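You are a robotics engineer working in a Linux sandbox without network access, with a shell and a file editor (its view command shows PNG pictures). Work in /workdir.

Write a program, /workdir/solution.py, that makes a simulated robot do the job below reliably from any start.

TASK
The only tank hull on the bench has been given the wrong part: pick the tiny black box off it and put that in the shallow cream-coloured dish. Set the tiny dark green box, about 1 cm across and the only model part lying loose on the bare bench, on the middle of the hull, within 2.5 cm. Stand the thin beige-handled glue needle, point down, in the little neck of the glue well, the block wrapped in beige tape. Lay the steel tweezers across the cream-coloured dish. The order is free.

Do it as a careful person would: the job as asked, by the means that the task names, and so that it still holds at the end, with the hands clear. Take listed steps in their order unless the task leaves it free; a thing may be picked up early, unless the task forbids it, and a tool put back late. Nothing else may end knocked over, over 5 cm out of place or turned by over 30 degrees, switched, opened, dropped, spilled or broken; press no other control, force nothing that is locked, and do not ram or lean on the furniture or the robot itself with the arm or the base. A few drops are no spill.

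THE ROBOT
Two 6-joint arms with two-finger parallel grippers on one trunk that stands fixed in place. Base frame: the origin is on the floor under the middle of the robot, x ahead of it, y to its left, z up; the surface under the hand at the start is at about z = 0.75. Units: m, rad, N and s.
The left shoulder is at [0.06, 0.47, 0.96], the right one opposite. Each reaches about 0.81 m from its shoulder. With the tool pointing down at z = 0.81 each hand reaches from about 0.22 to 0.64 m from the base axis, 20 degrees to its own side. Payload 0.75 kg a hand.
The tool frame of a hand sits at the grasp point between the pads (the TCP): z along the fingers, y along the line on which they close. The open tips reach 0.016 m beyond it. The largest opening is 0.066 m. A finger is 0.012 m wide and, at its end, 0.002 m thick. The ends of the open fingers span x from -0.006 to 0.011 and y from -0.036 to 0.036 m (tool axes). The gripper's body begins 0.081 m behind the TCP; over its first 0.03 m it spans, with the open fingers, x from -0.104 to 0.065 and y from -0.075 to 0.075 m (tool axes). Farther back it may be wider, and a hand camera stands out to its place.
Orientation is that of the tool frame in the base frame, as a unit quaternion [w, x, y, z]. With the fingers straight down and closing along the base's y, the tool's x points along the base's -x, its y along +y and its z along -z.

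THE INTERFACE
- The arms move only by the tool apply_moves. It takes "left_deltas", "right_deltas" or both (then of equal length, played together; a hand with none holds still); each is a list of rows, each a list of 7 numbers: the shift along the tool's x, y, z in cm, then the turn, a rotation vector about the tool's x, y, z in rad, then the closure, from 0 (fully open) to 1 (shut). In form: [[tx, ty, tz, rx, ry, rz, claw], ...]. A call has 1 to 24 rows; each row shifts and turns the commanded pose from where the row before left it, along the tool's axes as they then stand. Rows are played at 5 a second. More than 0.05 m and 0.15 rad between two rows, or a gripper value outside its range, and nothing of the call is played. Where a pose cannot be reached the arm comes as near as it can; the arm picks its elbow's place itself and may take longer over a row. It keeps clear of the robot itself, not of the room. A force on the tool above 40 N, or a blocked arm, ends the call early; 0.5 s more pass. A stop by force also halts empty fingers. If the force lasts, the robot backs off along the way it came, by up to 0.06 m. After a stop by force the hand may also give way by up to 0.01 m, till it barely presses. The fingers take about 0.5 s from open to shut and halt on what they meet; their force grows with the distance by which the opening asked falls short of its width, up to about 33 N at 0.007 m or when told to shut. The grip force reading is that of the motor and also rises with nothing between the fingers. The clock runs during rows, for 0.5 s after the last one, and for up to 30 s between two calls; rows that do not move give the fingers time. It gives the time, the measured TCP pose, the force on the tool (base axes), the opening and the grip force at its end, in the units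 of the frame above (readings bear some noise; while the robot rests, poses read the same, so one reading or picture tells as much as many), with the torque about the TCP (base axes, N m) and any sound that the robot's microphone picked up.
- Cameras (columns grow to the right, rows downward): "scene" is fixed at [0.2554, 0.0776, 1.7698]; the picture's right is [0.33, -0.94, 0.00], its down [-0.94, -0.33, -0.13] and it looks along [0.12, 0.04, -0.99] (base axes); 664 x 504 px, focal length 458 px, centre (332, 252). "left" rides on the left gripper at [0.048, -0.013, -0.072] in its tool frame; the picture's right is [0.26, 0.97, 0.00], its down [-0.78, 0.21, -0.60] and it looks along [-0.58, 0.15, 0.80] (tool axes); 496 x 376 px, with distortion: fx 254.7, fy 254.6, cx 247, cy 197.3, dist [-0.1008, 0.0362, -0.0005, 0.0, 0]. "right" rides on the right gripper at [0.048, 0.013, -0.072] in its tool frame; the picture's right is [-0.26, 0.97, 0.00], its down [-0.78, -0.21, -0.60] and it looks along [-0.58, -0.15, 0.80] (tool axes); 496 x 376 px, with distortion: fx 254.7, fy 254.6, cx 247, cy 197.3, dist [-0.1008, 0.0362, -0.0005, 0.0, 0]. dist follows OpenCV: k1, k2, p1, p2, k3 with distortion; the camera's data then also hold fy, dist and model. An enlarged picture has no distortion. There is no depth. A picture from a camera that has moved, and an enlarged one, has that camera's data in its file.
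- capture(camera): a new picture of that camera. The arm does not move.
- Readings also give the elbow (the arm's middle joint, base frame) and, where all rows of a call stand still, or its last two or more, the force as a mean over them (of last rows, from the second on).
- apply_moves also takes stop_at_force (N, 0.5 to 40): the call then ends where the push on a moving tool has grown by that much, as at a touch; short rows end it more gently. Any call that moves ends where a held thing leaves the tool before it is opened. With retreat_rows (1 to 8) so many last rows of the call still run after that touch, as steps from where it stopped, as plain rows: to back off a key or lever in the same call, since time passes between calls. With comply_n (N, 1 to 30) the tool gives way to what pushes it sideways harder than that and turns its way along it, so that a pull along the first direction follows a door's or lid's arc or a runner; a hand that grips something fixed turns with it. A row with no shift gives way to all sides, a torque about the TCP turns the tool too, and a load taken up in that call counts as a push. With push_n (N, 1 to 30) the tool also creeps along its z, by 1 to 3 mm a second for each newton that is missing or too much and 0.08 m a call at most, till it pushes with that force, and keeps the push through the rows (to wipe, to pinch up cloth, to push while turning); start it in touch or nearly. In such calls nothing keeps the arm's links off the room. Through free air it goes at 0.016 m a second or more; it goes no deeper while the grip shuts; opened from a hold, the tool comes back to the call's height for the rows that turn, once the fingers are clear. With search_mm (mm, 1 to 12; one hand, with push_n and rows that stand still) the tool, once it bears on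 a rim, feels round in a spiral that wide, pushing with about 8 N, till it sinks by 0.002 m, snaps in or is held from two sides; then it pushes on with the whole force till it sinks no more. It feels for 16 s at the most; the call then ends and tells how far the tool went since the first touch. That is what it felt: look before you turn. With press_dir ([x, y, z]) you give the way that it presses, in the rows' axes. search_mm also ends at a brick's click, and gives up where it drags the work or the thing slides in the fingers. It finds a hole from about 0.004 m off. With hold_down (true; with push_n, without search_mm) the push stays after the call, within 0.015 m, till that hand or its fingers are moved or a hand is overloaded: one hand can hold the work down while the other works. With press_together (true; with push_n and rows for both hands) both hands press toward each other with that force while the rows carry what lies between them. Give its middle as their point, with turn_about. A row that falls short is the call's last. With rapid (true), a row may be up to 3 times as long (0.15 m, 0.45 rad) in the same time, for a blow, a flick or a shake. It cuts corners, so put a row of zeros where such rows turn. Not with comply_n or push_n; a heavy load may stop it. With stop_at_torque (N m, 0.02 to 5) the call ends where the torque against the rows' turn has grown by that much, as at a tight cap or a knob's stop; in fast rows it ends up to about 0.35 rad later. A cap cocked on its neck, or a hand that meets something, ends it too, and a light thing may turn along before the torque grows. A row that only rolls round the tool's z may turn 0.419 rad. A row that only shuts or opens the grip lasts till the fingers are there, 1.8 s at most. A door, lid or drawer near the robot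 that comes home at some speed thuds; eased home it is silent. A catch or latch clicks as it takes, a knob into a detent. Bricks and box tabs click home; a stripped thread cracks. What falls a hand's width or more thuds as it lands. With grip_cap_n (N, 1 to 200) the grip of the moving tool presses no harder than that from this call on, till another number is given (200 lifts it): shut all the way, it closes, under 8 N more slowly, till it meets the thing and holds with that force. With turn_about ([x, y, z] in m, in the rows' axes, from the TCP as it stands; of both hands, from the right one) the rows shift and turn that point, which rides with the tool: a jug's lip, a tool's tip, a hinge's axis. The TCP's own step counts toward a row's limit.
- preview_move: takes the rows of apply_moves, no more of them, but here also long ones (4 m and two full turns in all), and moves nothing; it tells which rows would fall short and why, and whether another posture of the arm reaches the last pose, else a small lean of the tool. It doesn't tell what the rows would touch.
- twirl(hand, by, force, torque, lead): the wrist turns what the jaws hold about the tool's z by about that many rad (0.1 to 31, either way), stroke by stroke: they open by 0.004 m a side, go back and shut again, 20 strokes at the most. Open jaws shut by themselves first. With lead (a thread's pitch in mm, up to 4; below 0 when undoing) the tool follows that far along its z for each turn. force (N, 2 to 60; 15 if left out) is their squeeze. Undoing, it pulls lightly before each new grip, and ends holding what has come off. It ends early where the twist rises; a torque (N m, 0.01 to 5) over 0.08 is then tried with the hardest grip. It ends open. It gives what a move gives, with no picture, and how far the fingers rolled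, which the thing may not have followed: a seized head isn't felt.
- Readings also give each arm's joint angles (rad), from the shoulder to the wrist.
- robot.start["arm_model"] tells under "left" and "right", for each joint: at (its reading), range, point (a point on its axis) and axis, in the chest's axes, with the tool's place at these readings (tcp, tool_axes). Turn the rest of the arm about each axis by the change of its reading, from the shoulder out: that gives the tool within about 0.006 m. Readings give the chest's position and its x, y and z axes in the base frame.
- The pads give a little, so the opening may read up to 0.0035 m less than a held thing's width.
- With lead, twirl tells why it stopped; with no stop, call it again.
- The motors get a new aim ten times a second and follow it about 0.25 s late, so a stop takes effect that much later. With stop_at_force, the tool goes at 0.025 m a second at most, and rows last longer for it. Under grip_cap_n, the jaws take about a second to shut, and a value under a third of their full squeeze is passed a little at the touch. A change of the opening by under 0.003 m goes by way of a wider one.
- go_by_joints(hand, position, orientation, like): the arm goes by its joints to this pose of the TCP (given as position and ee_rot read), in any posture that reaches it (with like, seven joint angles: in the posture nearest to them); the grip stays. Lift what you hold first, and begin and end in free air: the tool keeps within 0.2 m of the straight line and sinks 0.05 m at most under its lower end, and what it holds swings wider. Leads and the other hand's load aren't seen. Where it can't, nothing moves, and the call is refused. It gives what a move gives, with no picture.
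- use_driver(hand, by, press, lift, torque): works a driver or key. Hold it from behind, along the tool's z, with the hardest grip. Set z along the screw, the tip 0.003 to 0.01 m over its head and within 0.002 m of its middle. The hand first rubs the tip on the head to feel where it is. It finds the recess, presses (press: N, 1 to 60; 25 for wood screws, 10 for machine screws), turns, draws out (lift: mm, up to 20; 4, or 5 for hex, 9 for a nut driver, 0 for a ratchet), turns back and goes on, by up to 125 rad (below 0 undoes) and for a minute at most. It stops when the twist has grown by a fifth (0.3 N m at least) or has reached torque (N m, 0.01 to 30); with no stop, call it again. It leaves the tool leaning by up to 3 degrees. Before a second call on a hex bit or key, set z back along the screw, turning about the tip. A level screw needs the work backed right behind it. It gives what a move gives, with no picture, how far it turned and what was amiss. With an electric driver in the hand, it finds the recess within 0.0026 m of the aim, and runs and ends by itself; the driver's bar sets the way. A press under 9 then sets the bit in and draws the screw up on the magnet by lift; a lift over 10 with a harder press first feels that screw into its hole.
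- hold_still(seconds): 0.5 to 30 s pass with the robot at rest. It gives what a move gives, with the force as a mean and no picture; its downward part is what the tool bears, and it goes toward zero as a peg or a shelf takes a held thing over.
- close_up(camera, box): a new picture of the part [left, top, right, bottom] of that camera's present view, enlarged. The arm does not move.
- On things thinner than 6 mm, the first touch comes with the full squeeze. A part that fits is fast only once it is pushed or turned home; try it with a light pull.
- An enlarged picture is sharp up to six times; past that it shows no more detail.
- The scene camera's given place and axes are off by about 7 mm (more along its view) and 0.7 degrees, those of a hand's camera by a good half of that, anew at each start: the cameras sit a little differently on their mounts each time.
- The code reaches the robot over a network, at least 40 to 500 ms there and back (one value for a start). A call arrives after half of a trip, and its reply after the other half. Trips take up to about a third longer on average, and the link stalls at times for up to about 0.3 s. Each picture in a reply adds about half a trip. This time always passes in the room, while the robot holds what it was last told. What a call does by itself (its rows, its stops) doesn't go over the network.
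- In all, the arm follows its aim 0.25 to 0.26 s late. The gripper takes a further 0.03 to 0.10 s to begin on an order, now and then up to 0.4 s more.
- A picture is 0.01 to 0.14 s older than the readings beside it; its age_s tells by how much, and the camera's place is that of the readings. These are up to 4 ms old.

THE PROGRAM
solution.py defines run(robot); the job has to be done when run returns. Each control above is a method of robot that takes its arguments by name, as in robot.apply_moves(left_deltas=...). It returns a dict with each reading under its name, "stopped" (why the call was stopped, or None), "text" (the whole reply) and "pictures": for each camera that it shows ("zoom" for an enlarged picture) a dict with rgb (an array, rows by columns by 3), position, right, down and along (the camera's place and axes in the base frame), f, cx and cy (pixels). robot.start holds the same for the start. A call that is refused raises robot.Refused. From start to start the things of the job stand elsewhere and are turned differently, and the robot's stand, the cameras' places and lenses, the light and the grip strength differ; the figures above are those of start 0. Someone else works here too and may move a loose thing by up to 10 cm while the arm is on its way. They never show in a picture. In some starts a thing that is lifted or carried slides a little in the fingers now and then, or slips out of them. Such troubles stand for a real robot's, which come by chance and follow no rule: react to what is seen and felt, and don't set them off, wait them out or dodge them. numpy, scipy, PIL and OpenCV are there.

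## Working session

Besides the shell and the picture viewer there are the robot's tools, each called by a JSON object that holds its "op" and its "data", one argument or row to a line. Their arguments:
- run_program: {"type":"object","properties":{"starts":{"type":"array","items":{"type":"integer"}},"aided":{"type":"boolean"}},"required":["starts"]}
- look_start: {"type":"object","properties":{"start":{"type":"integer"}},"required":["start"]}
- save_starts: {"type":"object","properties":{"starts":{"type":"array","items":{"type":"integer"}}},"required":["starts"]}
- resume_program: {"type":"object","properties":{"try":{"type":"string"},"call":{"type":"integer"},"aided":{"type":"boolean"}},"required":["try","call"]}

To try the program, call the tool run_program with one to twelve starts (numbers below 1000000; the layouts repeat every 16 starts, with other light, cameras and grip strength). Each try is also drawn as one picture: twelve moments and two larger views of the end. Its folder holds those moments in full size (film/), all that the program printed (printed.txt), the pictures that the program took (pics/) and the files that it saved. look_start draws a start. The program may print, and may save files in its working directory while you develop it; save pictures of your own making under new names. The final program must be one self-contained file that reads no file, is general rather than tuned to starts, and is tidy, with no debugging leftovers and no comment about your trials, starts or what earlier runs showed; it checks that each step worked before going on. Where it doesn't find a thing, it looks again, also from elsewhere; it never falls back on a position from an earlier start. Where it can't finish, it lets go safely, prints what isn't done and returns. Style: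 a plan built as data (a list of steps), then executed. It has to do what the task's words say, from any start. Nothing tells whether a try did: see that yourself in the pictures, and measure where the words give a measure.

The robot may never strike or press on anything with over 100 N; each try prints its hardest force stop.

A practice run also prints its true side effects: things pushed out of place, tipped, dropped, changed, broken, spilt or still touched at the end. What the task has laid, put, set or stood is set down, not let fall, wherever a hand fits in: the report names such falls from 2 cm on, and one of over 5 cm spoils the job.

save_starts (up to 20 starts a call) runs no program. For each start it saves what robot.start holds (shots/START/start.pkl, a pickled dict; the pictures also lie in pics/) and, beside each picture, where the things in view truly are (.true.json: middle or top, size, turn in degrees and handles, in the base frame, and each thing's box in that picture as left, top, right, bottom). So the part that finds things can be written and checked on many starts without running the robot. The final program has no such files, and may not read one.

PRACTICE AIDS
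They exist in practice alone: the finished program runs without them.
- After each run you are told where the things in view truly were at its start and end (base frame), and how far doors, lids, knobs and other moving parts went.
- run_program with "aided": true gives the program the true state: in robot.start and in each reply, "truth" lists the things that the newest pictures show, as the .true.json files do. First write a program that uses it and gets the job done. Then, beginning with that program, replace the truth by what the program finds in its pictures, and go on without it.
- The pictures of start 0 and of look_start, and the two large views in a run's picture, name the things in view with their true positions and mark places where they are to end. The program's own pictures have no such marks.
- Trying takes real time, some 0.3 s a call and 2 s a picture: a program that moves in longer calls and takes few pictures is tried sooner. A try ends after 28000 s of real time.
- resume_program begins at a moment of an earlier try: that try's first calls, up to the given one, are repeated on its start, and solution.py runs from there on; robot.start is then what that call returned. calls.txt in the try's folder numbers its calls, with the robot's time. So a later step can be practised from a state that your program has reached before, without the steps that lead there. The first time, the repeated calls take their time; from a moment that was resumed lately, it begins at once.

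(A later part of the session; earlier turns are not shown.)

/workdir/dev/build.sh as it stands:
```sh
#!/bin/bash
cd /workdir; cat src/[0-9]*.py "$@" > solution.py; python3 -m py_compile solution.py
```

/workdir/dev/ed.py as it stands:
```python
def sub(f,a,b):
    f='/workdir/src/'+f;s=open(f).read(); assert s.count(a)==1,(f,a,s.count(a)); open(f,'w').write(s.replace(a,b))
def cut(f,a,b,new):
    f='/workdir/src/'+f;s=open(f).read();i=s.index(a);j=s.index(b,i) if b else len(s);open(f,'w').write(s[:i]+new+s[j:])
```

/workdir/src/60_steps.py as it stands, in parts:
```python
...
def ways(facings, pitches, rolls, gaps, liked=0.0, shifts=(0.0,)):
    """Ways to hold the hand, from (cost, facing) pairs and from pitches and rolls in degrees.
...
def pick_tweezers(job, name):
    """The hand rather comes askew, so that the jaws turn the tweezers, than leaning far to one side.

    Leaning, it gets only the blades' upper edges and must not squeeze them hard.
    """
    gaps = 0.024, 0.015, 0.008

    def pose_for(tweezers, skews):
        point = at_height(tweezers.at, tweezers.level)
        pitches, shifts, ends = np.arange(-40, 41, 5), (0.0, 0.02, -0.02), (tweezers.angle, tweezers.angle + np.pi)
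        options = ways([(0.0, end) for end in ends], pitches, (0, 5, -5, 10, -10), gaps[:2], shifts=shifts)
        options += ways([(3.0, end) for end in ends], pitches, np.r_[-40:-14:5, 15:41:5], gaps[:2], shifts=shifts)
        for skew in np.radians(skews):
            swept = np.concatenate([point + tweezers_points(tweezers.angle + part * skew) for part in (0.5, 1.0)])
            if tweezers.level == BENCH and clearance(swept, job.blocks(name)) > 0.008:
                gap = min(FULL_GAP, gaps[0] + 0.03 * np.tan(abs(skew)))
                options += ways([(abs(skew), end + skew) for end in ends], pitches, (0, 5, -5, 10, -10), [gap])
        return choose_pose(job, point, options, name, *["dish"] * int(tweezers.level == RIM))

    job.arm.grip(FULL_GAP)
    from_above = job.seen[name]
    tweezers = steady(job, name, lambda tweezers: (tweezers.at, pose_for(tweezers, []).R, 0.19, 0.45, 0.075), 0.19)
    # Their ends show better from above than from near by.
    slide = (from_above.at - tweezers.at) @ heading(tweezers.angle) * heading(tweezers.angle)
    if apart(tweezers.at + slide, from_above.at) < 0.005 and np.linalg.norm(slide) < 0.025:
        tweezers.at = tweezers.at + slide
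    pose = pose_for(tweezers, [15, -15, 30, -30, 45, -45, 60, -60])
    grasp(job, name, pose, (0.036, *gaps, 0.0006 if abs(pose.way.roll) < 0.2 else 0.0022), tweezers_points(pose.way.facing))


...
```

{"op": "run_program", "data": {
  "starts": [56,88,104,120,73,68]
}}

```text
start 56: the program ran to its end; ended at 508 s after 294 calls; force stops 0; side effects: none; picture: runs/034_start56/film.png
truly, at the start (base frame, m): glue needle middle [0.32, 0.136, 0.752], turned 0.0 degrees; taped glue well middle [0.327, 0.0, 0.769], turned -90.0 degrees; stowage box middle [0.43, 0.17, 0.765], turned -90.0 degrees; dish flaps top [0.634, 0.259, 0.751], turned 117.0 degrees; glue-stained reject hull middle [0.43, 0.17, 0.759], turned 0.0 degrees; steel tweezers middle [0.646, 0.118, 0.754], turned -125.0 degrees; taped flap dish middle [0.634, 0.259, 0.756], turned 117.0 degrees; lid middle [0.474, -0.002, 0.868], turned 70.0 degrees; lid middle [0.5, 0.05, 0.878], turned -134.0 degrees; glue bottle middle [0.474, -0.002, 0.811], turned 70.0 degrees; glue remover bottle middle [0.5, 0.05, 0.816], turned -134.0 degrees; hatch cover middle [0.383, -0.066, 0.752], turned -90.0 degrees; hatch cover middle [0.395, -0.06, 0.752], turned -50.0 degrees; black dipping cap middle [0.274, 0.023, 0.754], turned -90.0 degrees; hatch cover middle [0.404, -0.069, 0.755], turned -20.0 degrees; hatch cover middle [0.387, -0.082, 0.755], turned 110.0 degrees
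truly, at the end (base frame, m): glue needle middle [0.33, 0.004, 0.788], turned 69.0 degrees; taped glue well middle [0.327, 0.0, 0.769], turned -90.0 degrees; dish flaps top [0.634, 0.26, 0.751], turned 117.0 degrees; stowage box middle [0.432, 0.169, 0.765], turned -89.0 degrees; glue-stained reject hull middle [0.435, 0.169, 0.759], turned 0.0 degrees; steel tweezers middle [0.634, 0.261, 0.766], turned 166.0 degrees; taped flap dish middle [0.634, 0.26, 0.756], turned 117.0 degrees; counting scale middle [0.31, -0.68, 0.759], turned -87.0 degrees; reject bin middle [0.555, -0.47, 0.813], turned -90.0 degrees; counting scale tare button middle [0.227, -0.739, 0.769], slid to -0.0 (shut 0.0, open 0.002); hatch dish middle [0.286, -0.22, 0.757], turned -90.0 degrees; masking tape middle [0.605, -0.32, 0.762], turned -90.0 degrees; dial middle [0.59, 0.71, 0.798], turned to 0.0 degrees (shut 0.0, open 355.0)
truly, parts that move: dial turns from 0 (shut) to 355 (open) degrees: 0 at the start, 0 to 0 on the way, 0 at the end; tweezer arm turns from 0 (shut) to 6 (open) degrees: -0 at the start, -0 to 6.1 on the way, -0 at the end; drying fan vanes turns from 0 (shut) to 180 (open) degrees: 0 at the start, 0 to 0 on the way, 0 at the end; drying fan speed dial turns from 0 (shut) to 120 (open) degrees: 0 at the start, 0 to 0 on the way, 0 at the end; counting scale tare button slides from 0 (shut) to 2 (open) mm: -0 at the start, -0 to -0 on the way, -0 at the end
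Trouble: the fingers do not hold the tweezers

start 88: the program ran to its end; ended at 502 s after 311 calls; force stops 0; side effects: none; picture: runs/034_start88/film.png
truly, at the start (base frame, m): glue needle middle [0.32, 0.136, 0.752], turned 0.0 degrees; taped glue well middle [0.327, 0.0, 0.769], turned -90.0 degrees; stowage box middle [0.43, 0.17, 0.765], turned -90.0 degrees; dish flaps top [0.634, 0.259, 0.751], turned 117.0 degrees; stowage box middle [0.286, 0.234, 0.751], turned -168.0 degrees; glue-stained reject hull middle [0.43, 0.17, 0.759], turned 0.0 degrees; steel tweezers middle [0.646, 0.118, 0.754], turned -125.0 degrees; taped flap dish middle [0.634, 0.259, 0.756], turned 117.0 degrees; lid middle [0.474, -0.002, 0.868], turned 70.0 degrees; lid middle [0.5, 0.05, 0.878], turned -134.0 degrees; black dipping cap middle [0.274, 0.023, 0.754], turned -90.0 degrees; hook dish middle [0.261, -0.063, 0.757], turned -90.0 degrees; glue bottle middle [0.474, -0.002, 0.811], turned 70.0 degrees; glue remover bottle middle [0.5, 0.05, 0.816], turned -134.0 degrees; plate dish middle [0.33, -0.134, 0.757], turned -90.0 degrees; wheel dish middle [0.407, -0.079, 0.757], turned -90.0 degrees
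truly, at the end (base frame, m): glue needle middle [0.329, 0.008, 0.788], turned 52.0 degrees; taped glue well middle [0.327, 0.0, 0.769], turned -90.0 degrees; dish flaps top [0.634, 0.259, 0.751], turned 117.0 degrees; stowage box middle [0.439, 0.167, 0.765], turned -89.0 degrees; glue-stained reject hull middle [0.437, 0.168, 0.759], turned 0.0 degrees; steel tweezers middle [0.629, 0.263, 0.767], turned 166.0 degrees; taped flap dish middle [0.634, 0.259, 0.756], turned 117.0 degrees; counting scale middle [0.31, -0.68, 0.759], turned -87.0 degrees; reject bin middle [0.555, -0.47, 0.813], turned -90.0 degrees; counting scale tare button middle [0.227, -0.739, 0.769], slid to -0.0 (shut 0.0, open 0.002); hatch dish middle [0.286, -0.221, 0.757], turned -90.0 degrees; masking tape middle [0.605, -0.32, 0.762], turned -90.0 degrees
truly, parts that move: dial turns from 0 (shut) to 355 (open) degrees: 0 at the start, 0 to 0 on the way, 0 at the end; tweezer arm turns from 0 (shut) to 6 (open) degrees: -0 at the start, -0 to 6.1 on the way, -0 at the end; drying fan vanes turns from 0 (shut) to 180 (open) degrees: 0 at the start, 0 to 0 on the way, 0 at the end; drying fan speed dial turns from 0 (shut) to 120 (open) degrees: 0 at the start, 0 to 0 on the way, 0 at the end; counting scale tare button slides from 0 (shut) to 2 (open) mm: -0 at the start, -0 to -0 on the way, -0 at the end
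Trouble: the fingers do not hold the tweezers

start 104: the program ran to its end; ended at 460 s after 278 calls; force stops 0; side effects: none; picture: runs/034_start104/film.png
truly, at the start (base frame, m): glue needle middle [0.32, 0.136, 0.752], turned 0.0 degrees; taped glue well middle [0.327, 0.0, 0.769], turned -90.0 degrees; stowage box middle [0.43, 0.17, 0.765], turned -90.0 degrees; dish flaps top [0.634, 0.259, 0.751], turned 117.0 degrees; glue-stained reject hull middle [0.43, 0.17, 0.759], turned 0.0 degrees; steel tweezers middle [0.646, 0.118, 0.754], turned -125.0 degrees; taped flap dish middle [0.634, 0.259, 0.756], turned 117.0 degrees; lid middle [0.474, -0.002, 0.868], turned 70.0 degrees; lid middle [0.5, 0.05, 0.878], turned -134.0 degrees; glue bottle middle [0.474, -0.002, 0.811], turned 70.0 degrees; hatch cover middle [0.383, -0.066, 0.752], turned -90.0 degrees; hatch cover middle [0.387, -0.082, 0.755], turned 110.0 degrees; hatch cover middle [0.395, -0.06, 0.752], turned -50.0 degrees; hatch cover middle [0.404, -0.069, 0.755], turned -20.0 degrees; spare wheel middle [0.387, -0.081, 0.753], turned -90.0 degrees; hatch cover middle [0.396, -0.092, 0.755], turned -80.0 degrees
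truly, at the end (base frame, m): glue needle middle [0.325, 0.009, 0.789], turned 67.0 degrees; taped glue well middle [0.327, 0.0, 0.769], turned -90.0 degrees; dish flaps top [0.635, 0.261, 0.751], turned 117.0 degrees; stowage box middle [0.429, 0.172, 0.765], turned -89.0 degrees; glue-stained reject hull middle [0.434, 0.17, 0.759], turned 0.0 degrees; steel tweezers middle [0.636, 0.264, 0.766], turned 165.0 degrees; taped flap dish middle [0.635, 0.261, 0.756], turned 117.0 degrees; counting scale middle [0.31, -0.68, 0.759], turned -87.0 degrees; reject bin middle [0.555, -0.47, 0.813], turned -90.0 degrees; counting scale tare button middle [0.227, -0.739, 0.769], slid to -0.0 (shut 0.0, open 0.002); hatch dish middle [0.286, -0.221, 0.757], turned -90.0 degrees; work lamp plug middle [0.553, -0.74, 0.86], turned 90.0 degrees; masking tape middle [0.605, -0.32, 0.762], turned -90.0 degrees
truly, parts that move: dial turns from 0 (shut) to 355 (open) degrees: 0 at the start, 0 to 0 on the way, 0 at the end; tweezer arm turns from 0 (shut) to 6 (open) degrees: -0 at the start, -0 to 6.1 on the way, -0 at the end; counting scale tare button slides from 0 (shut) to 2 (open) mm: -0 at the start, -0 to -0 on the way, -0 at the end

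start 120: the program ran to its end; ended at 493 s after 295 calls; force stops 0; side effects: none; picture: runs/034_start120/film.png
truly, at the start (base frame, m): glue needle middle [0.32, 0.136, 0.752], turned 0.0 degrees; taped glue well middle [0.327, 0.0, 0.769], turned -90.0 degrees; stowage box middle [0.43, 0.17, 0.765], turned -90.0 degrees; dish flaps top [0.634, 0.259, 0.751], turned 117.0 degrees; stowage box middle [0.286, 0.234, 0.751], turned -168.0 degrees; glue-stained reject hull middle [0.43, 0.17, 0.759], turned 0.0 degrees; steel tweezers middle [0.646, 0.118, 0.754], turned -125.0 degrees; taped flap dish middle [0.634, 0.259, 0.756], turned 117.0 degrees; lid middle [0.474, -0.002, 0.868], turned 70.0 degrees; lid middle [0.5, 0.05, 0.878], turned -134.0 degrees; hook dish middle [0.261, -0.062, 0.757], turned -90.0 degrees; black dipping cap middle [0.274, 0.023, 0.754], turned -90.0 degrees; glue bottle middle [0.474, -0.002, 0.811], turned 70.0 degrees; plate dish middle [0.33, -0.133, 0.757], turned -90.0 degrees; wheel dish middle [0.407, -0.079, 0.757], turned -90.0 degrees; spare wheel middle [0.423, -0.055, 0.753], turned -90.0 degrees
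truly, at the end (base frame, m): glue needle middle [0.322, 0.006, 0.789], turned 42.0 degrees; taped glue well middle [0.327, 0.0, 0.769], turned -90.0 degrees; stowage box middle [0.634, 0.283, 0.753], turned 165.0 degrees; dish flaps top [0.635, 0.259, 0.751], turned 117.0 degrees; stowage box middle [0.436, 0.172, 0.765], turned -90.0 degrees; glue-stained reject hull middle [0.435, 0.17, 0.759], turned 0.0 degrees; steel tweezers middle [0.637, 0.256, 0.766], turned 31.0 degrees; taped flap dish middle [0.635, 0.259, 0.756], turned 117.0 degrees; counting scale middle [0.31, -0.68, 0.759], turned -87.0 degrees; reject bin middle [0.555, -0.47, 0.813], turned -90.0 degrees; counting scale tare button middle [0.227, -0.739, 0.769], slid to -0.0 (shut 0.0, open 0.002); hatch dish middle [0.286, -0.22, 0.757], turned -90.0 degrees; dial middle [0.59, 0.71, 0.798], turned to 0.0 degrees (shut 0.0, open 355.0); masking tape middle [0.605, -0.32, 0.762], turned -90.0 degrees
truly, parts that move: dial turns from 0 (shut) to 355 (open) degrees: 0 at the start, 0 to 0 on the way, 0 at the end; tweezer arm turns from 0 (shut) to 6 (open) degrees: -0 at the start, -0 to 6.1 on the way, -0 at the end; drying fan vanes turns from 0 (shut) to 180 (open) degrees: 0 at the start, 0 to 0 on the way, 0 at the end; drying fan speed dial turns from 0 (shut) to 120 (open) degrees: 0 at the start, 0 to 0 on the way, 0 at the end; counting scale tare button slides from 0 (shut) to 2 (open) mm: -0 at the start, -0 to -0 on the way, -0 at the end
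Trouble: the fingers do not hold the tweezers

start 73: the program ran to its end; ended at 597 s after 297 calls; force stops 0; side effects: none; picture: runs/034_start73/film.png
truly, at the start (base frame, m): glue needle middle [0.32, 0.136, 0.752], turned 0.0 degrees; taped glue well middle [0.356, 0.043, 0.769], turned 4.0 degrees; stowage box middle [0.43, 0.17, 0.765], turned -90.0 degrees; dish flaps top [0.475, 0.369, 0.751], turned -158.0 degrees; glue-stained reject hull middle [0.43, 0.17, 0.759], turned 0.0 degrees; steel tweezers middle [0.641, 0.094, 0.754], turned 14.0 degrees; taped flap dish middle [0.475, 0.369, 0.756], turned -158.0 degrees; lid middle [0.474, -0.002, 0.868], turned 70.0 degrees; black dipping cap middle [0.274, 0.023, 0.754], turned -90.0 degrees; lid middle [0.5, 0.05, 0.878], turned -134.0 degrees; hook dish middle [0.261, -0.062, 0.757], turned -90.0 degrees; glue bottle middle [0.474, -0.002, 0.811], turned 70.0 degrees; hatch cover middle [0.383, -0.066, 0.752], turned -90.0 degrees; hatch cover middle [0.395, -0.06, 0.752], turned -50.0 degrees; wheel dish middle [0.407, -0.079, 0.757], turned -90.0 degrees; hatch cover middle [0.396, -0.091, 0.755], turned -80.0 degrees
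truly, at the end (base frame, m): glue needle middle [0.35, 0.046, 0.788], turned 66.0 degrees; taped glue well middle [0.356, 0.043, 0.769], turned 4.0 degrees; dish flaps top [0.475, 0.368, 0.751], turned -158.0 degrees; stowage box middle [0.435, 0.168, 0.765], turned -90.0 degrees; glue-stained reject hull middle [0.434, 0.168, 0.759], turned 0.0 degrees; steel tweezers middle [0.476, 0.361, 0.766], turned 30.0 degrees; taped flap dish middle [0.475, 0.368, 0.756], turned -158.0 degrees; counting scale middle [0.31, -0.68, 0.759], turned -87.0 degrees; counting scale tare button middle [0.227, -0.739, 0.769], slid to -0.0 (shut 0.0, open 0.002); reject bin middle [0.555, -0.47, 0.813], turned -90.0 degrees; hatch dish middle [0.286, -0.22, 0.757], turned -90.0 degrees; dial middle [0.59, 0.71, 0.798], turned to 0.0 degrees (shut 0.0, open 355.0); masking tape middle [0.605, -0.32, 0.762], turned -90.0 degrees; curing timer middle [0.59, 0.71, 0.767], turned -80.0 degrees
truly, parts that move: dial turns from 0 (shut) to 355 (open) degrees: 0 at the start, 0 to 0 on the way, 0 at the end; tweezer arm turns from 0 (shut) to 6 (open) degrees: -0 at the start, -0 to 6.1 on the way, -0 at the end; counting scale tare button slides from 0 (shut) to 2 (open) mm: -0 at the start, -0 to -0 on the way, -0 at the end
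Trouble: the fingers do not hold the tweezers

start 68: the program ran to its end; ended at 467 s after 242 calls; force stops 0; side effects: none; picture: runs/034_start68/film.png
truly, at the start (base frame, m): glue needle middle [0.32, 0.136, 0.752], turned 0.0 degrees; taped glue well middle [0.327, 0.0, 0.769], turned -90.0 degrees; stowage box middle [0.43, 0.17, 0.765], turned -90.0 degrees; dish flaps top [0.553, 0.357, 0.751], turned -124.0 degrees; stowage box middle [0.316, 0.278, 0.751], turned -37.0 degrees; glue-stained reject hull middle [0.43, 0.17, 0.759], turned 0.0 degrees; steel tweezers middle [0.656, 0.238, 0.754], turned -97.0 degrees; taped flap dish middle [0.553, 0.357, 0.756], turned -124.0 degrees; lid middle [0.474, -0.002, 0.868], turned 70.0 degrees; lid middle [0.5, 0.05, 0.878], turned -134.0 degrees; glue bottle middle [0.474, -0.002, 0.811], turned 70.0 degrees; hatch cover middle [0.383, -0.066, 0.752], turned -90.0 degrees; hatch cover middle [0.395, -0.06, 0.752], turned -50.0 degrees; glue remover bottle middle [0.5, 0.05, 0.816], turned -134.0 degrees; hatch cover middle [0.404, -0.069, 0.755], turned -20.0 degrees; hatch cover middle [0.387, -0.082, 0.755], turned 110.0 degrees
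truly, at the end (base frame, m): glue needle middle [0.322, 0.007, 0.788], turned 68.0 degrees; taped glue well middle [0.327, 0.0, 0.769], turned -90.0 degrees; stowage box middle [0.53, 0.358, 0.753], turned 169.0 degrees; dish flaps top [0.553, 0.355, 0.751], turned -124.0 degrees; stowage box middle [0.437, 0.167, 0.765], turned 92.0 degrees; glue-stained reject hull middle [0.435, 0.169, 0.759], turned 0.0 degrees; steel tweezers middle [0.556, 0.356, 0.767], turned 90.0 degrees; taped flap dish middle [0.553, 0.355, 0.756], turned -124.0 degrees; counting scale middle [0.31, -0.68, 0.759], turned -87.0 degrees; reject bin middle [0.555, -0.47, 0.813], turned -90.0 degrees; counting scale tare button middle [0.227, -0.739, 0.769], slid to -0.0 (shut 0.0, open 0.002); hatch dish middle [0.286, -0.221, 0.757], turned -90.0 degrees; dial middle [0.59, 0.71, 0.798], turned to 0.0 degrees (shut 0.0, open 355.0); masking tape middle [0.605, -0.32, 0.762], turned -90.0 degrees; curing timer middle [0.59, 0.71, 0.767], turned -80.0 degrees
truly, parts that move: dial turns from 0 (shut) to 355 (open) degrees: 0 at the start, 0 to 0 on the way, 0 at the end; tweezer arm turns from 0 (shut) to 6 (open) degrees: -0 at the start, -0 to 6.1 on the way, -0 at the end; counting scale tare button slides from 0 (shut) to 2 (open) mm: -0 at the start, -0 to -0 on the way, -0 at the end
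```

```bash
cd /workdir; for s in 88 120 73 68 104; do echo "#### $s"; awk '/== tweezers/{p=1} /== needle/{p=0} p' runs/034_start$s/full.txt | grep -v "see \(hull\|dish\|well\|black\|green\|needle\)" | cut -c1-110; done
```

```text
#### 88
== tweezers 1 238.3
  axes [415.   0. -30.] [24, 0, 20] 4.44
  see tweezers ([0.6474, 0.114, 0.753], 236, 0.99, False)
  axes [356.  30. -10.] [66, 0, 17] 2.41
  touch [0.9, 0.6, 0.6] 0.5 [0.5 0.6] [-12.3, 6.1, 7.7]
  skim [0.1] [-3.2, 3.4, 7.0]
  gap 0.0356 0.1 [-1.1  0.4  9.2] [-1.1 -1.4 -2.1]
  skim [0.7, 0.6] [-1.0, 0.5, 5.4]
  gap 0.0243 0.0 [-2.1 -0.9  7. ] [-0.7 -1.  -0.7]
  skim [0.9, 0.8, 0.6] [-3.1, 2.3, 4.2]
  gap 0.0149 0.0 [-2.6 -2.   6. ] [0.5 0.5 0.2]
  skim [1.6, 1.4, 1.3, 1.1, 1.1, 1.1, 1.0] [-7.5, 3.7, 8.1]
  gap 0.0093 0.0 [-1.5 -1.9  5.6] [-0.3 -0.9 -0.8]
  skim [0.7, 0.7, 0.6, 0.1] [-2.5, 1.1, 8.1]
  lean -0.1 10.5
  gap 0.0005 33.6 [-1.5 -2.8  4.1] [ 0.8  0.3 -0.4]
Trouble: the fingers do not hold the tweezers
-- call 188
  see tweezers ([0.6599, 0.1049, 0.753], 180, 0.99, False)
== tweezers 2 320.1
  axes [360.  30. -10.] [24, -20, 10] 2.15
  see tweezers ([0.6587, 0.1063, 0.753], 181, 0.97, False)
  axes [346.  35. -10.] [32, 0, 9] 2.01
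  touch [1.6, 0.7, 0.7, 0.6] 0.7 [ 0.7 -0.6] [4.0, -0.8, 7.1]
  skim [4.1, 0.6] [-18.2, 10.9, 6.3]
  gap 0.0242 0.0 [0.7 0.  7.2] [ 1.8 -0.1  0.4]
  skim [1.6, 1.2, 0.9, 0.7, 0.4] [-25.0, 15.6, 6.4]
  gap 0.0155 0.1 [2.1 0.  6.4] [ 0.  -0.  -0.1]
  skim [1.0, 0.9, -0.1] [-26.9, 15.8, 5.9]
  gap 0.0079 0.7 [ 2.5 -0.3  5.2] [-0.   0.1 -0.3]
  skim [0.3] [-3.0, 1.6, 3.6]
  lean -0.2 5.4
  gap 0.0036 12.0 [ 2.7 -0.3  4.7] [ 0.1  0.1 -0.3]
  gap 0.0036 11.5
  axes [-15.  35.   0.] [24, 0, 24] 0.63
  axes [-15.  35.   0.] [24, 0, 24] 0.63
  touch [0.6, 0.4] 0.4 [ 1.6 -1. ] [-11.2, 5.9, 6.5]
-- call 242
  see tweezers ([0.6302, 0.2566, 0.766], 166, 0.78, np.True_)
#### 120
== tweezers 1 239.2
  axes [415.   0. -30.] [24, 0, 20] 4.43
  see tweezers ([0.649, 0.1181, 0.753], 236, 0.99, False)
  axes [356.  30. -10.] [66, 0, 17] 2.39
  touch [0.5, 0.6, 0.5] 0.6 [1.7 0.1] [-16.0, 9.9, 6.5]
  skim [-0.1] [-17.0, 10.1, 4.6]
  gap 0.036 0.1 [-1.8  1.   9. ] [-0.1  0.6 -2.6]
  skim [-0.1] [-3.5, 1.9, 3.5]
  gap 0.0239 0.2 [-1.9  1.6  6.4] [ 1.2 -0.5  1.6]
  skim [2.6, 2.2, 0.8, 0.7, -0.1] [-12.8, 7.2, 6.1]
  gap 0.0149 0.0 [-0.7  1.6  5.3] [ 0.7 -0.2 -0.5]
  skim [0.2] [1.5, -1.8, 2.8]
  gap 0.008 0.1 [0.1 1.4 4.9] [ 0.1  0.1 -0.4]
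  skim [0.4] [3.6, -0.9, 3.8]
  lean -0.2 4.3
  gap 0.0003 0.1 [0.2 1.7 4.3] [-0.   0.1 -0.3]
Trouble: the fingers do not hold the tweezers
-- call 176
  see tweezers ([0.5947, 0.1143, 0.753], 284, 0.99, False)
== tweezers 2 308.2
  axes [464. -30.  -5.] [24, 0, 15] 0.78
  see tweezers ([0.5941, 0.1145, 0.753], 284, 0.97, False)
  axes [464. -30.  -5.] [24, 0, 15] 0.78
  touch [1.0, 1.0, 1.0] 1.0 [-0.3 -0.5] [-4.3, 3.7, 11.3]
  skim [0.7, 0.3] [-18.4, 9.7, 6.8]
  gap 0.0149 0.5 [-0.5 -0.8  5. ] [ 0.7 -0.1 -0.5]
  skim [0.2] [-19.4, 9.9, 5.6]
  gap 0.0073 0.3 [ 0.2 -0.8  4.5] [ 0.3 -1.7  0.7]
  skim [1.2, 1.0, 0.8, 0.5] [1.2, -0.9, 4.1]
  lean -0.2 6.5
  gap 0.0031 13.7 [ 0.6 -2.6  4.3] [ 0.1 -0.1 -0.1]
  gap 0.0031 13.7
  axes [-150.  -30.    0.] [24, 0, 30] 0.61
  axes [-150.  -30.    0.] [24, 0, 30] 0.61
  touch [0.2, 0.2] 0.2 [ 2.3 -0.1] [6.9, -3.7, 7.2]
-- call 226
  see tweezers ([0.6354, 0.2604, 0.766], 30, 0.83, np.True_)
#### 73
== tweezers 1 279.9
  axes [ 14.  20. -25.] [24, 0, 16] 4.49
  see tweezers ([0.6313, 0.0978, 0.753], 14, 0.99, False)
  axes [164. -30.  10.] [41, 0, 10] 2.0
  touch [3.8, 3.7, 3.6, 3.6, 3.6] 3.5 [ 1.9 -1.9] [-14.8, 8.8, 8.0]
  skim [2.6, 1.0, 1.1, 0.2] [-20.0, 14.7, 6.4]
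  gap 0.0357 0.0 [ 0.9 -0.5 10.2] [ 0.8 -0.7  0.3]
  skim [1.0, 0.7, 0.7, 0.3] [-16.8, 11.9, 4.7]
  gap 0.0238 0.1 [ 1.5 -1.6  9.8] [ 0.4 -0.2 -0.4]
  skim [1.0, 0.9, -0.1] [-17.5, 11.0, 5.2]
  gap 0.0146 0.0 [ 1.7 -2.1  8.4] [-0.1 -0.1 -0.1]
  skim [0.6, 0.5] [-12.4, 9.6, 4.1]
  gap 0.0074 0.1 [ 1.7 -2.4  8.2] [ 0.2  0.3 -0.3]
  skim [0.9, 0.4] [-3.0, 3.0, 5.0]
  lean -0.2 5.4
  gap 0.0 0.1 [ 1.7 -2.1  7.2] [ 0.3 -0.9 -0.5]
Trouble: the fingers do not hold the tweezers
-- call 182
  see tweezers ([0.5779, 0.1041, 0.753], 344, 0.97, False)
== tweezers 2 376.7
  axes [524. -15.  10.] [24, -20, 0] 3.62
  see tweezers ([0.5767, 0.1055, 0.753], 344, 0.97, False)
  axes [299.  35.   0.] [54, 0, 11] 1.61
  touch [-0.0, -0.1] -0.1 [ 0.2 -0.2] [-9.2, 6.0, 6.9]
  skim [1.2, 0.9, 0.0] [-6.2, 4.5, 6.9]
  gap 0.0358 0.1 [-0.2  0.1  2.8] [ 0.4 -1.   0.1]
  skim [0.1] [-2.2, 3.4, 6.7]
  gap 0.0239 0.0 [ 0.2 -1.   2.9] [-0.3 -1.2  0.1]
  skim [0.2] [-1.3, 1.0, 6.9]
  gap 0.015 0.1 [-0.1 -2.2  2.9] [-0.  -0.3 -0.1]
  skim [0.1] [-6.2, 1.6, 5.7]
  gap 0.0083 1.0 [-0.2 -2.4  2.9] [-0.3 -0.7 -0. ]
  skim [0.1] [-4.1, 2.1, 6.6]
  lean -0.1 7.2
  gap 0.0036 10.1 [-0.4 -3.1  2.8] [-0.  -0.1 -0.1]
  gap 0.0036 9.8
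  axes [30. 35.  0.] [24, 0, 24] 0.71
  axes [30. 35.  0.] [24, 0, 24] 0.72
  touch [-0.2, -1.0, -1.7, -1.8] -1.8 [ 1.7 -0.6] [-1.7, -0.4, 10.4]
-- call 231
  see tweezers ([0.466, 0.3628, 0.766], 29, 0.82, np.True_)
#### 68
== tweezers 1 249.0
  axes [263.   0.  25.] [24, 0, 30] 3.72
  see tweezers ([0.6514, 0.2401, 0.753], 264, 0.98, False)
  axes [459. -25. -10.] [32, 0, 25] 1.24
  touch [0.1, -0.9, -1.0] -1.0 [0.4 0.1] [-1.2, 1.6, 8.2]
  skim [-0.0] [-11.5, 1.3, 5.8]
  gap 0.0249 1.4 [-1.5  0.3  4.2] [ 1.  -0.2 -0.6]
  skim [-0.0] [-5.6, 1.2, 6.1]
  gap 0.0158 0.0 [-0.5  0.1  3.5] [ 0.3  1.3 -0.6]
  skim [0.1] [-4.6, 0.6, 3.6]
  gap 0.0083 0.8 [-0.2  1.4  2.9] [-0.1 -0.6  0. ]
  skim [0.8, 0.6] [-0.6, 0.8, 4.3]
  lean -0.3 3.8
  gap 0.0034 9.5 [-0.5  0.9  2.5] [ 0.7  0.2 -0.3]
  gap 0.0034 10.2
  axes [-90. -25.   0.] [24, 0, 44] 0.48
  axes [-90. -25.   0.] [24, 0, 44] 0.48
  touch [0.0, -0.9, -1.3] -1.3 [-0.3 -0.5] [-8.1, 3.2, 6.5]
-- call 168
  see tweezers ([0.5471, 0.3549, 0.766], 89, 0.88, np.True_)
#### 104
== tweezers 1 253.3
  axes [415.   0. -30.] [24, 0, 20] 4.43
  see tweezers ([0.6469, 0.115, 0.753], 236, 0.98, False)
  axes [356.  30. -10.] [66, 0, 17] 2.39
  touch [0.8, -0.6, -0.7] -0.7 [0.4 1.2] [-5.7, 2.9, 8.4]
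  skim [0.7, 0.6] [-13.7, 8.9, 5.6]
  gap 0.0357 0.1 [-0.6 -0.3  8.4] [ 1.4 -2.2 -0.8]
  skim [2.4, 2.2, 2.0, 1.9, 1.7, 1.4, 1.7, 1.4, 1.4, 1.4, 1.4] [-4.5, 3.2, 6.7]
  gap 0.024 0.1 [ 2.4 -4.3  6.6] [-1.1 -2.4 -2.2]
  skim [0.2] [-9.5, 4.6, 6.3]
  gap 0.0157 0.2 [ 1.2 -6.7  4.4] [ 0.2  1.6 -0.8]
  skim [0.1] [-13.2, 8.3, 7.0]
  gap 0.0073 0.3 [ 1.4 -5.1  3.6] [ 0.  -0.  -0.8]
  skim [0.0] [-17.0, 9.2, 7.2]
  lean 0.0 8.0
  gap 0.0043 13.0 [ 1.5 -5.1  2.8] [ 0.3  0.1 -0.3]
  gap 0.0043 13.3
  axes [-15.  30.   0.] [24, 0, 33] 0.53
  axes [-15.  30.   0.] [24, 0, 33] 0.53
  touch [-0.5, -1.7, -1.8] -1.8 [-0.6  1.5] [-5.0, 3.7, 7.3]
-- call 200
  see tweezers ([0.634, 0.261, 0.766], 164, 0.69, np.True_)
```

```bash
cd /workdir/dev; export OMP_NUM_THREADS=1; python3 - <<'E'
from ed import *
sub('60_steps.py','''                options += ways([(abs(skew), end + skew) for end in ends], pitches, (0, 5, -5, 10, -10), [gap])
''','''                for roll in rolls:
                    options += ways([(abs(skew) * (1 + abs(roll) / 15), end + skew) for end in ends], pitches, [roll], [gap])
''')
sub('60_steps.py','''        options = ways([(0.0, end) for end in ends], pitches, (0, 5, -5, 10, -10), gaps[:2], shifts=shifts)
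''','''        options = ways([(0.0, end) for end in ends], pitches, rolls, gaps[:2], shifts=shifts)
''')
sub('60_steps.py','''    gaps = 0.024, 0.015, 0.008

''','''    gaps, rolls = (0.024, 0.015, 0.008), (0, 5, -5, 10, -10)

''')
sub('60_steps.py','''[15, -15, 30, -30, 45, -45, 60, -60]''','''[side * skew for skew in (15, 30, 45, 55, 65, 70) for side in (1, -1)]''')
E
./build.sh dev/dbg.py; cd /workdir/dev; time python3 plan.py
```

```text
0 90/0/0(0.1) -15/0/0(0.0) top55 | -45/0/0(0.0) -90/0/0(0.0) top55 | 331/35/0(0.8) 0/35/0(0.7) top54 | 270/-22/0(0.1) -45/68/0(0.0) top129 |
1 -90/0/0(0.1) -15/0/0(0.0) top56 | -27/0/0(0.0) -89/0/0(0.0) top56 | 22/25/-10(1.2) 0/25/0(0.5) top57 | 270/-22/0(0.1) -45/68/0(0.0) top130 |
2 90/0/0(0.1) -45/0/0(0.0) top55 | -45/0/0(0.0) 90/0/0(0.1) top55 | 332/25/-10(0.9) 0/25/0(0.5) top56 | 270/-10/8(0.4) -45/80/0(0.8) top150 |
3 -92/0/0(0.0) -15/0/0(0.0) top55 | 23/0/0(0.1) -89/0/0(0.0) top55 | 324/35/0(0.8) -75/35/0(0.7) top54 | 270/-22/0(0.1) -45/68/0(0.0) top129 |
4 90/0/0(0.1) -15/0/0(0.0) top55 | -39/0/0(0.0) -90/0/0(0.1) top55 | 308/30/0(1.4) -45/30/0(0.6) top55 | 270/-22/0(0.1) -45/68/0(0.0) top130 |
5 93/0/0(0.1) -15/0/0(0.0) top56 | -74/0/0(0.0) 91/0/0(0.1) top56 | 176/-20/0(0.5) -105/-20/0(0.4) top70 | 270/-22/0(0.1) -45/68/0(0.0) top130 |
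6 -94/0/0(0.0) -15/0/0(0.0) top56 | -53/0/0(0.0) -90/0/0(0.0) top56 | 363/35/0(1.2) -60/35/0(0.7) top90 | 269/-22/0(0.1) -45/68/0(0.0) top130 |
7 -90/0/0(0.0) -15/16/0(0.3) top57 | -104/0/0(0.1) -90/0/0(0.0) top55 | 329/35/0(0.9) -30/35/0(0.6) top54 | 270/-22/0(0.1) -45/68/0(0.0) top130 |
8 90/0/0(0.1) -15/16/0(0.3) top57 | 14/0/0(0.1) 90/0/0(0.1) top55 | 350/35/0(2.5) -15/35/0(0.6) top54 | 270/-22/0(0.1) -45/68/0(0.0) top130 |
9 90/0/0(0.1) -15/0/0(0.0) top56 | -8/0/0(0.0) 90/0/0(0.1) top56 | -41/35/0(2.0) 30/35/0(0.7) top54 | 270/-22/0(0.1) -45/68/0(0.0) top150 |
10 -90/0/0(0.1) -15/0/0(0.0) top55 | -72/0/0(0.0) -90/0/0(0.0) top55 | 217/-25/10(1.1) -15/-25/0(0.4) top70 | 270/-22/0(0.1) -45/68/0(0.0) top129 |
11 90/0/0(0.1) -15/8/0(0.1) top57 | 37/0/0(0.1) 90/0/0(0.1) top55 | 84/-15/-10(0.6) -105/-15/0(0.3) top70 | 270/-22/0(0.1) -45/68/0(0.0) top130 |
12 90/0/0(0.1) -15/0/0(0.0) top55 | 360/0/0(0.0) 89/0/0(0.1) top55 | 536/0/-10(0.8) -15/0/0(0.0) top69 | 270/-22/0(0.1) -45/68/0(0.0) top129 |
13 -90/0/0(0.0) -15/0/0(0.0) top55 | -45/0/0(0.0) -89/0/0(0.0) top55 | 322/35/-5(1.4) -60/35/0(0.7) top54 | 270/-22/0(0.1) -45/68/0(0.0) top130 |
14 90/0/0(0.1) -15/0/0(0.0) top55 | -67/0/0(0.0) 90/0/0(0.1) top55 | 347/25/0(0.5) 15/25/0(0.5) top56 | 270/-22/0(0.1) -45/68/0(0.0) top130 |
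15 90/0/0(0.1) -15/0/0(0.0) top55 | -74/0/0(0.0) 90/0/0(0.1) top55 | 302/25/0(0.5) 0/25/0(0.5) top56 | 270/-22/0(0.1) -45/68/0(0.0) top130 |
real	0m29.567s
user	0m55.616s
sys	0m0.724s
```

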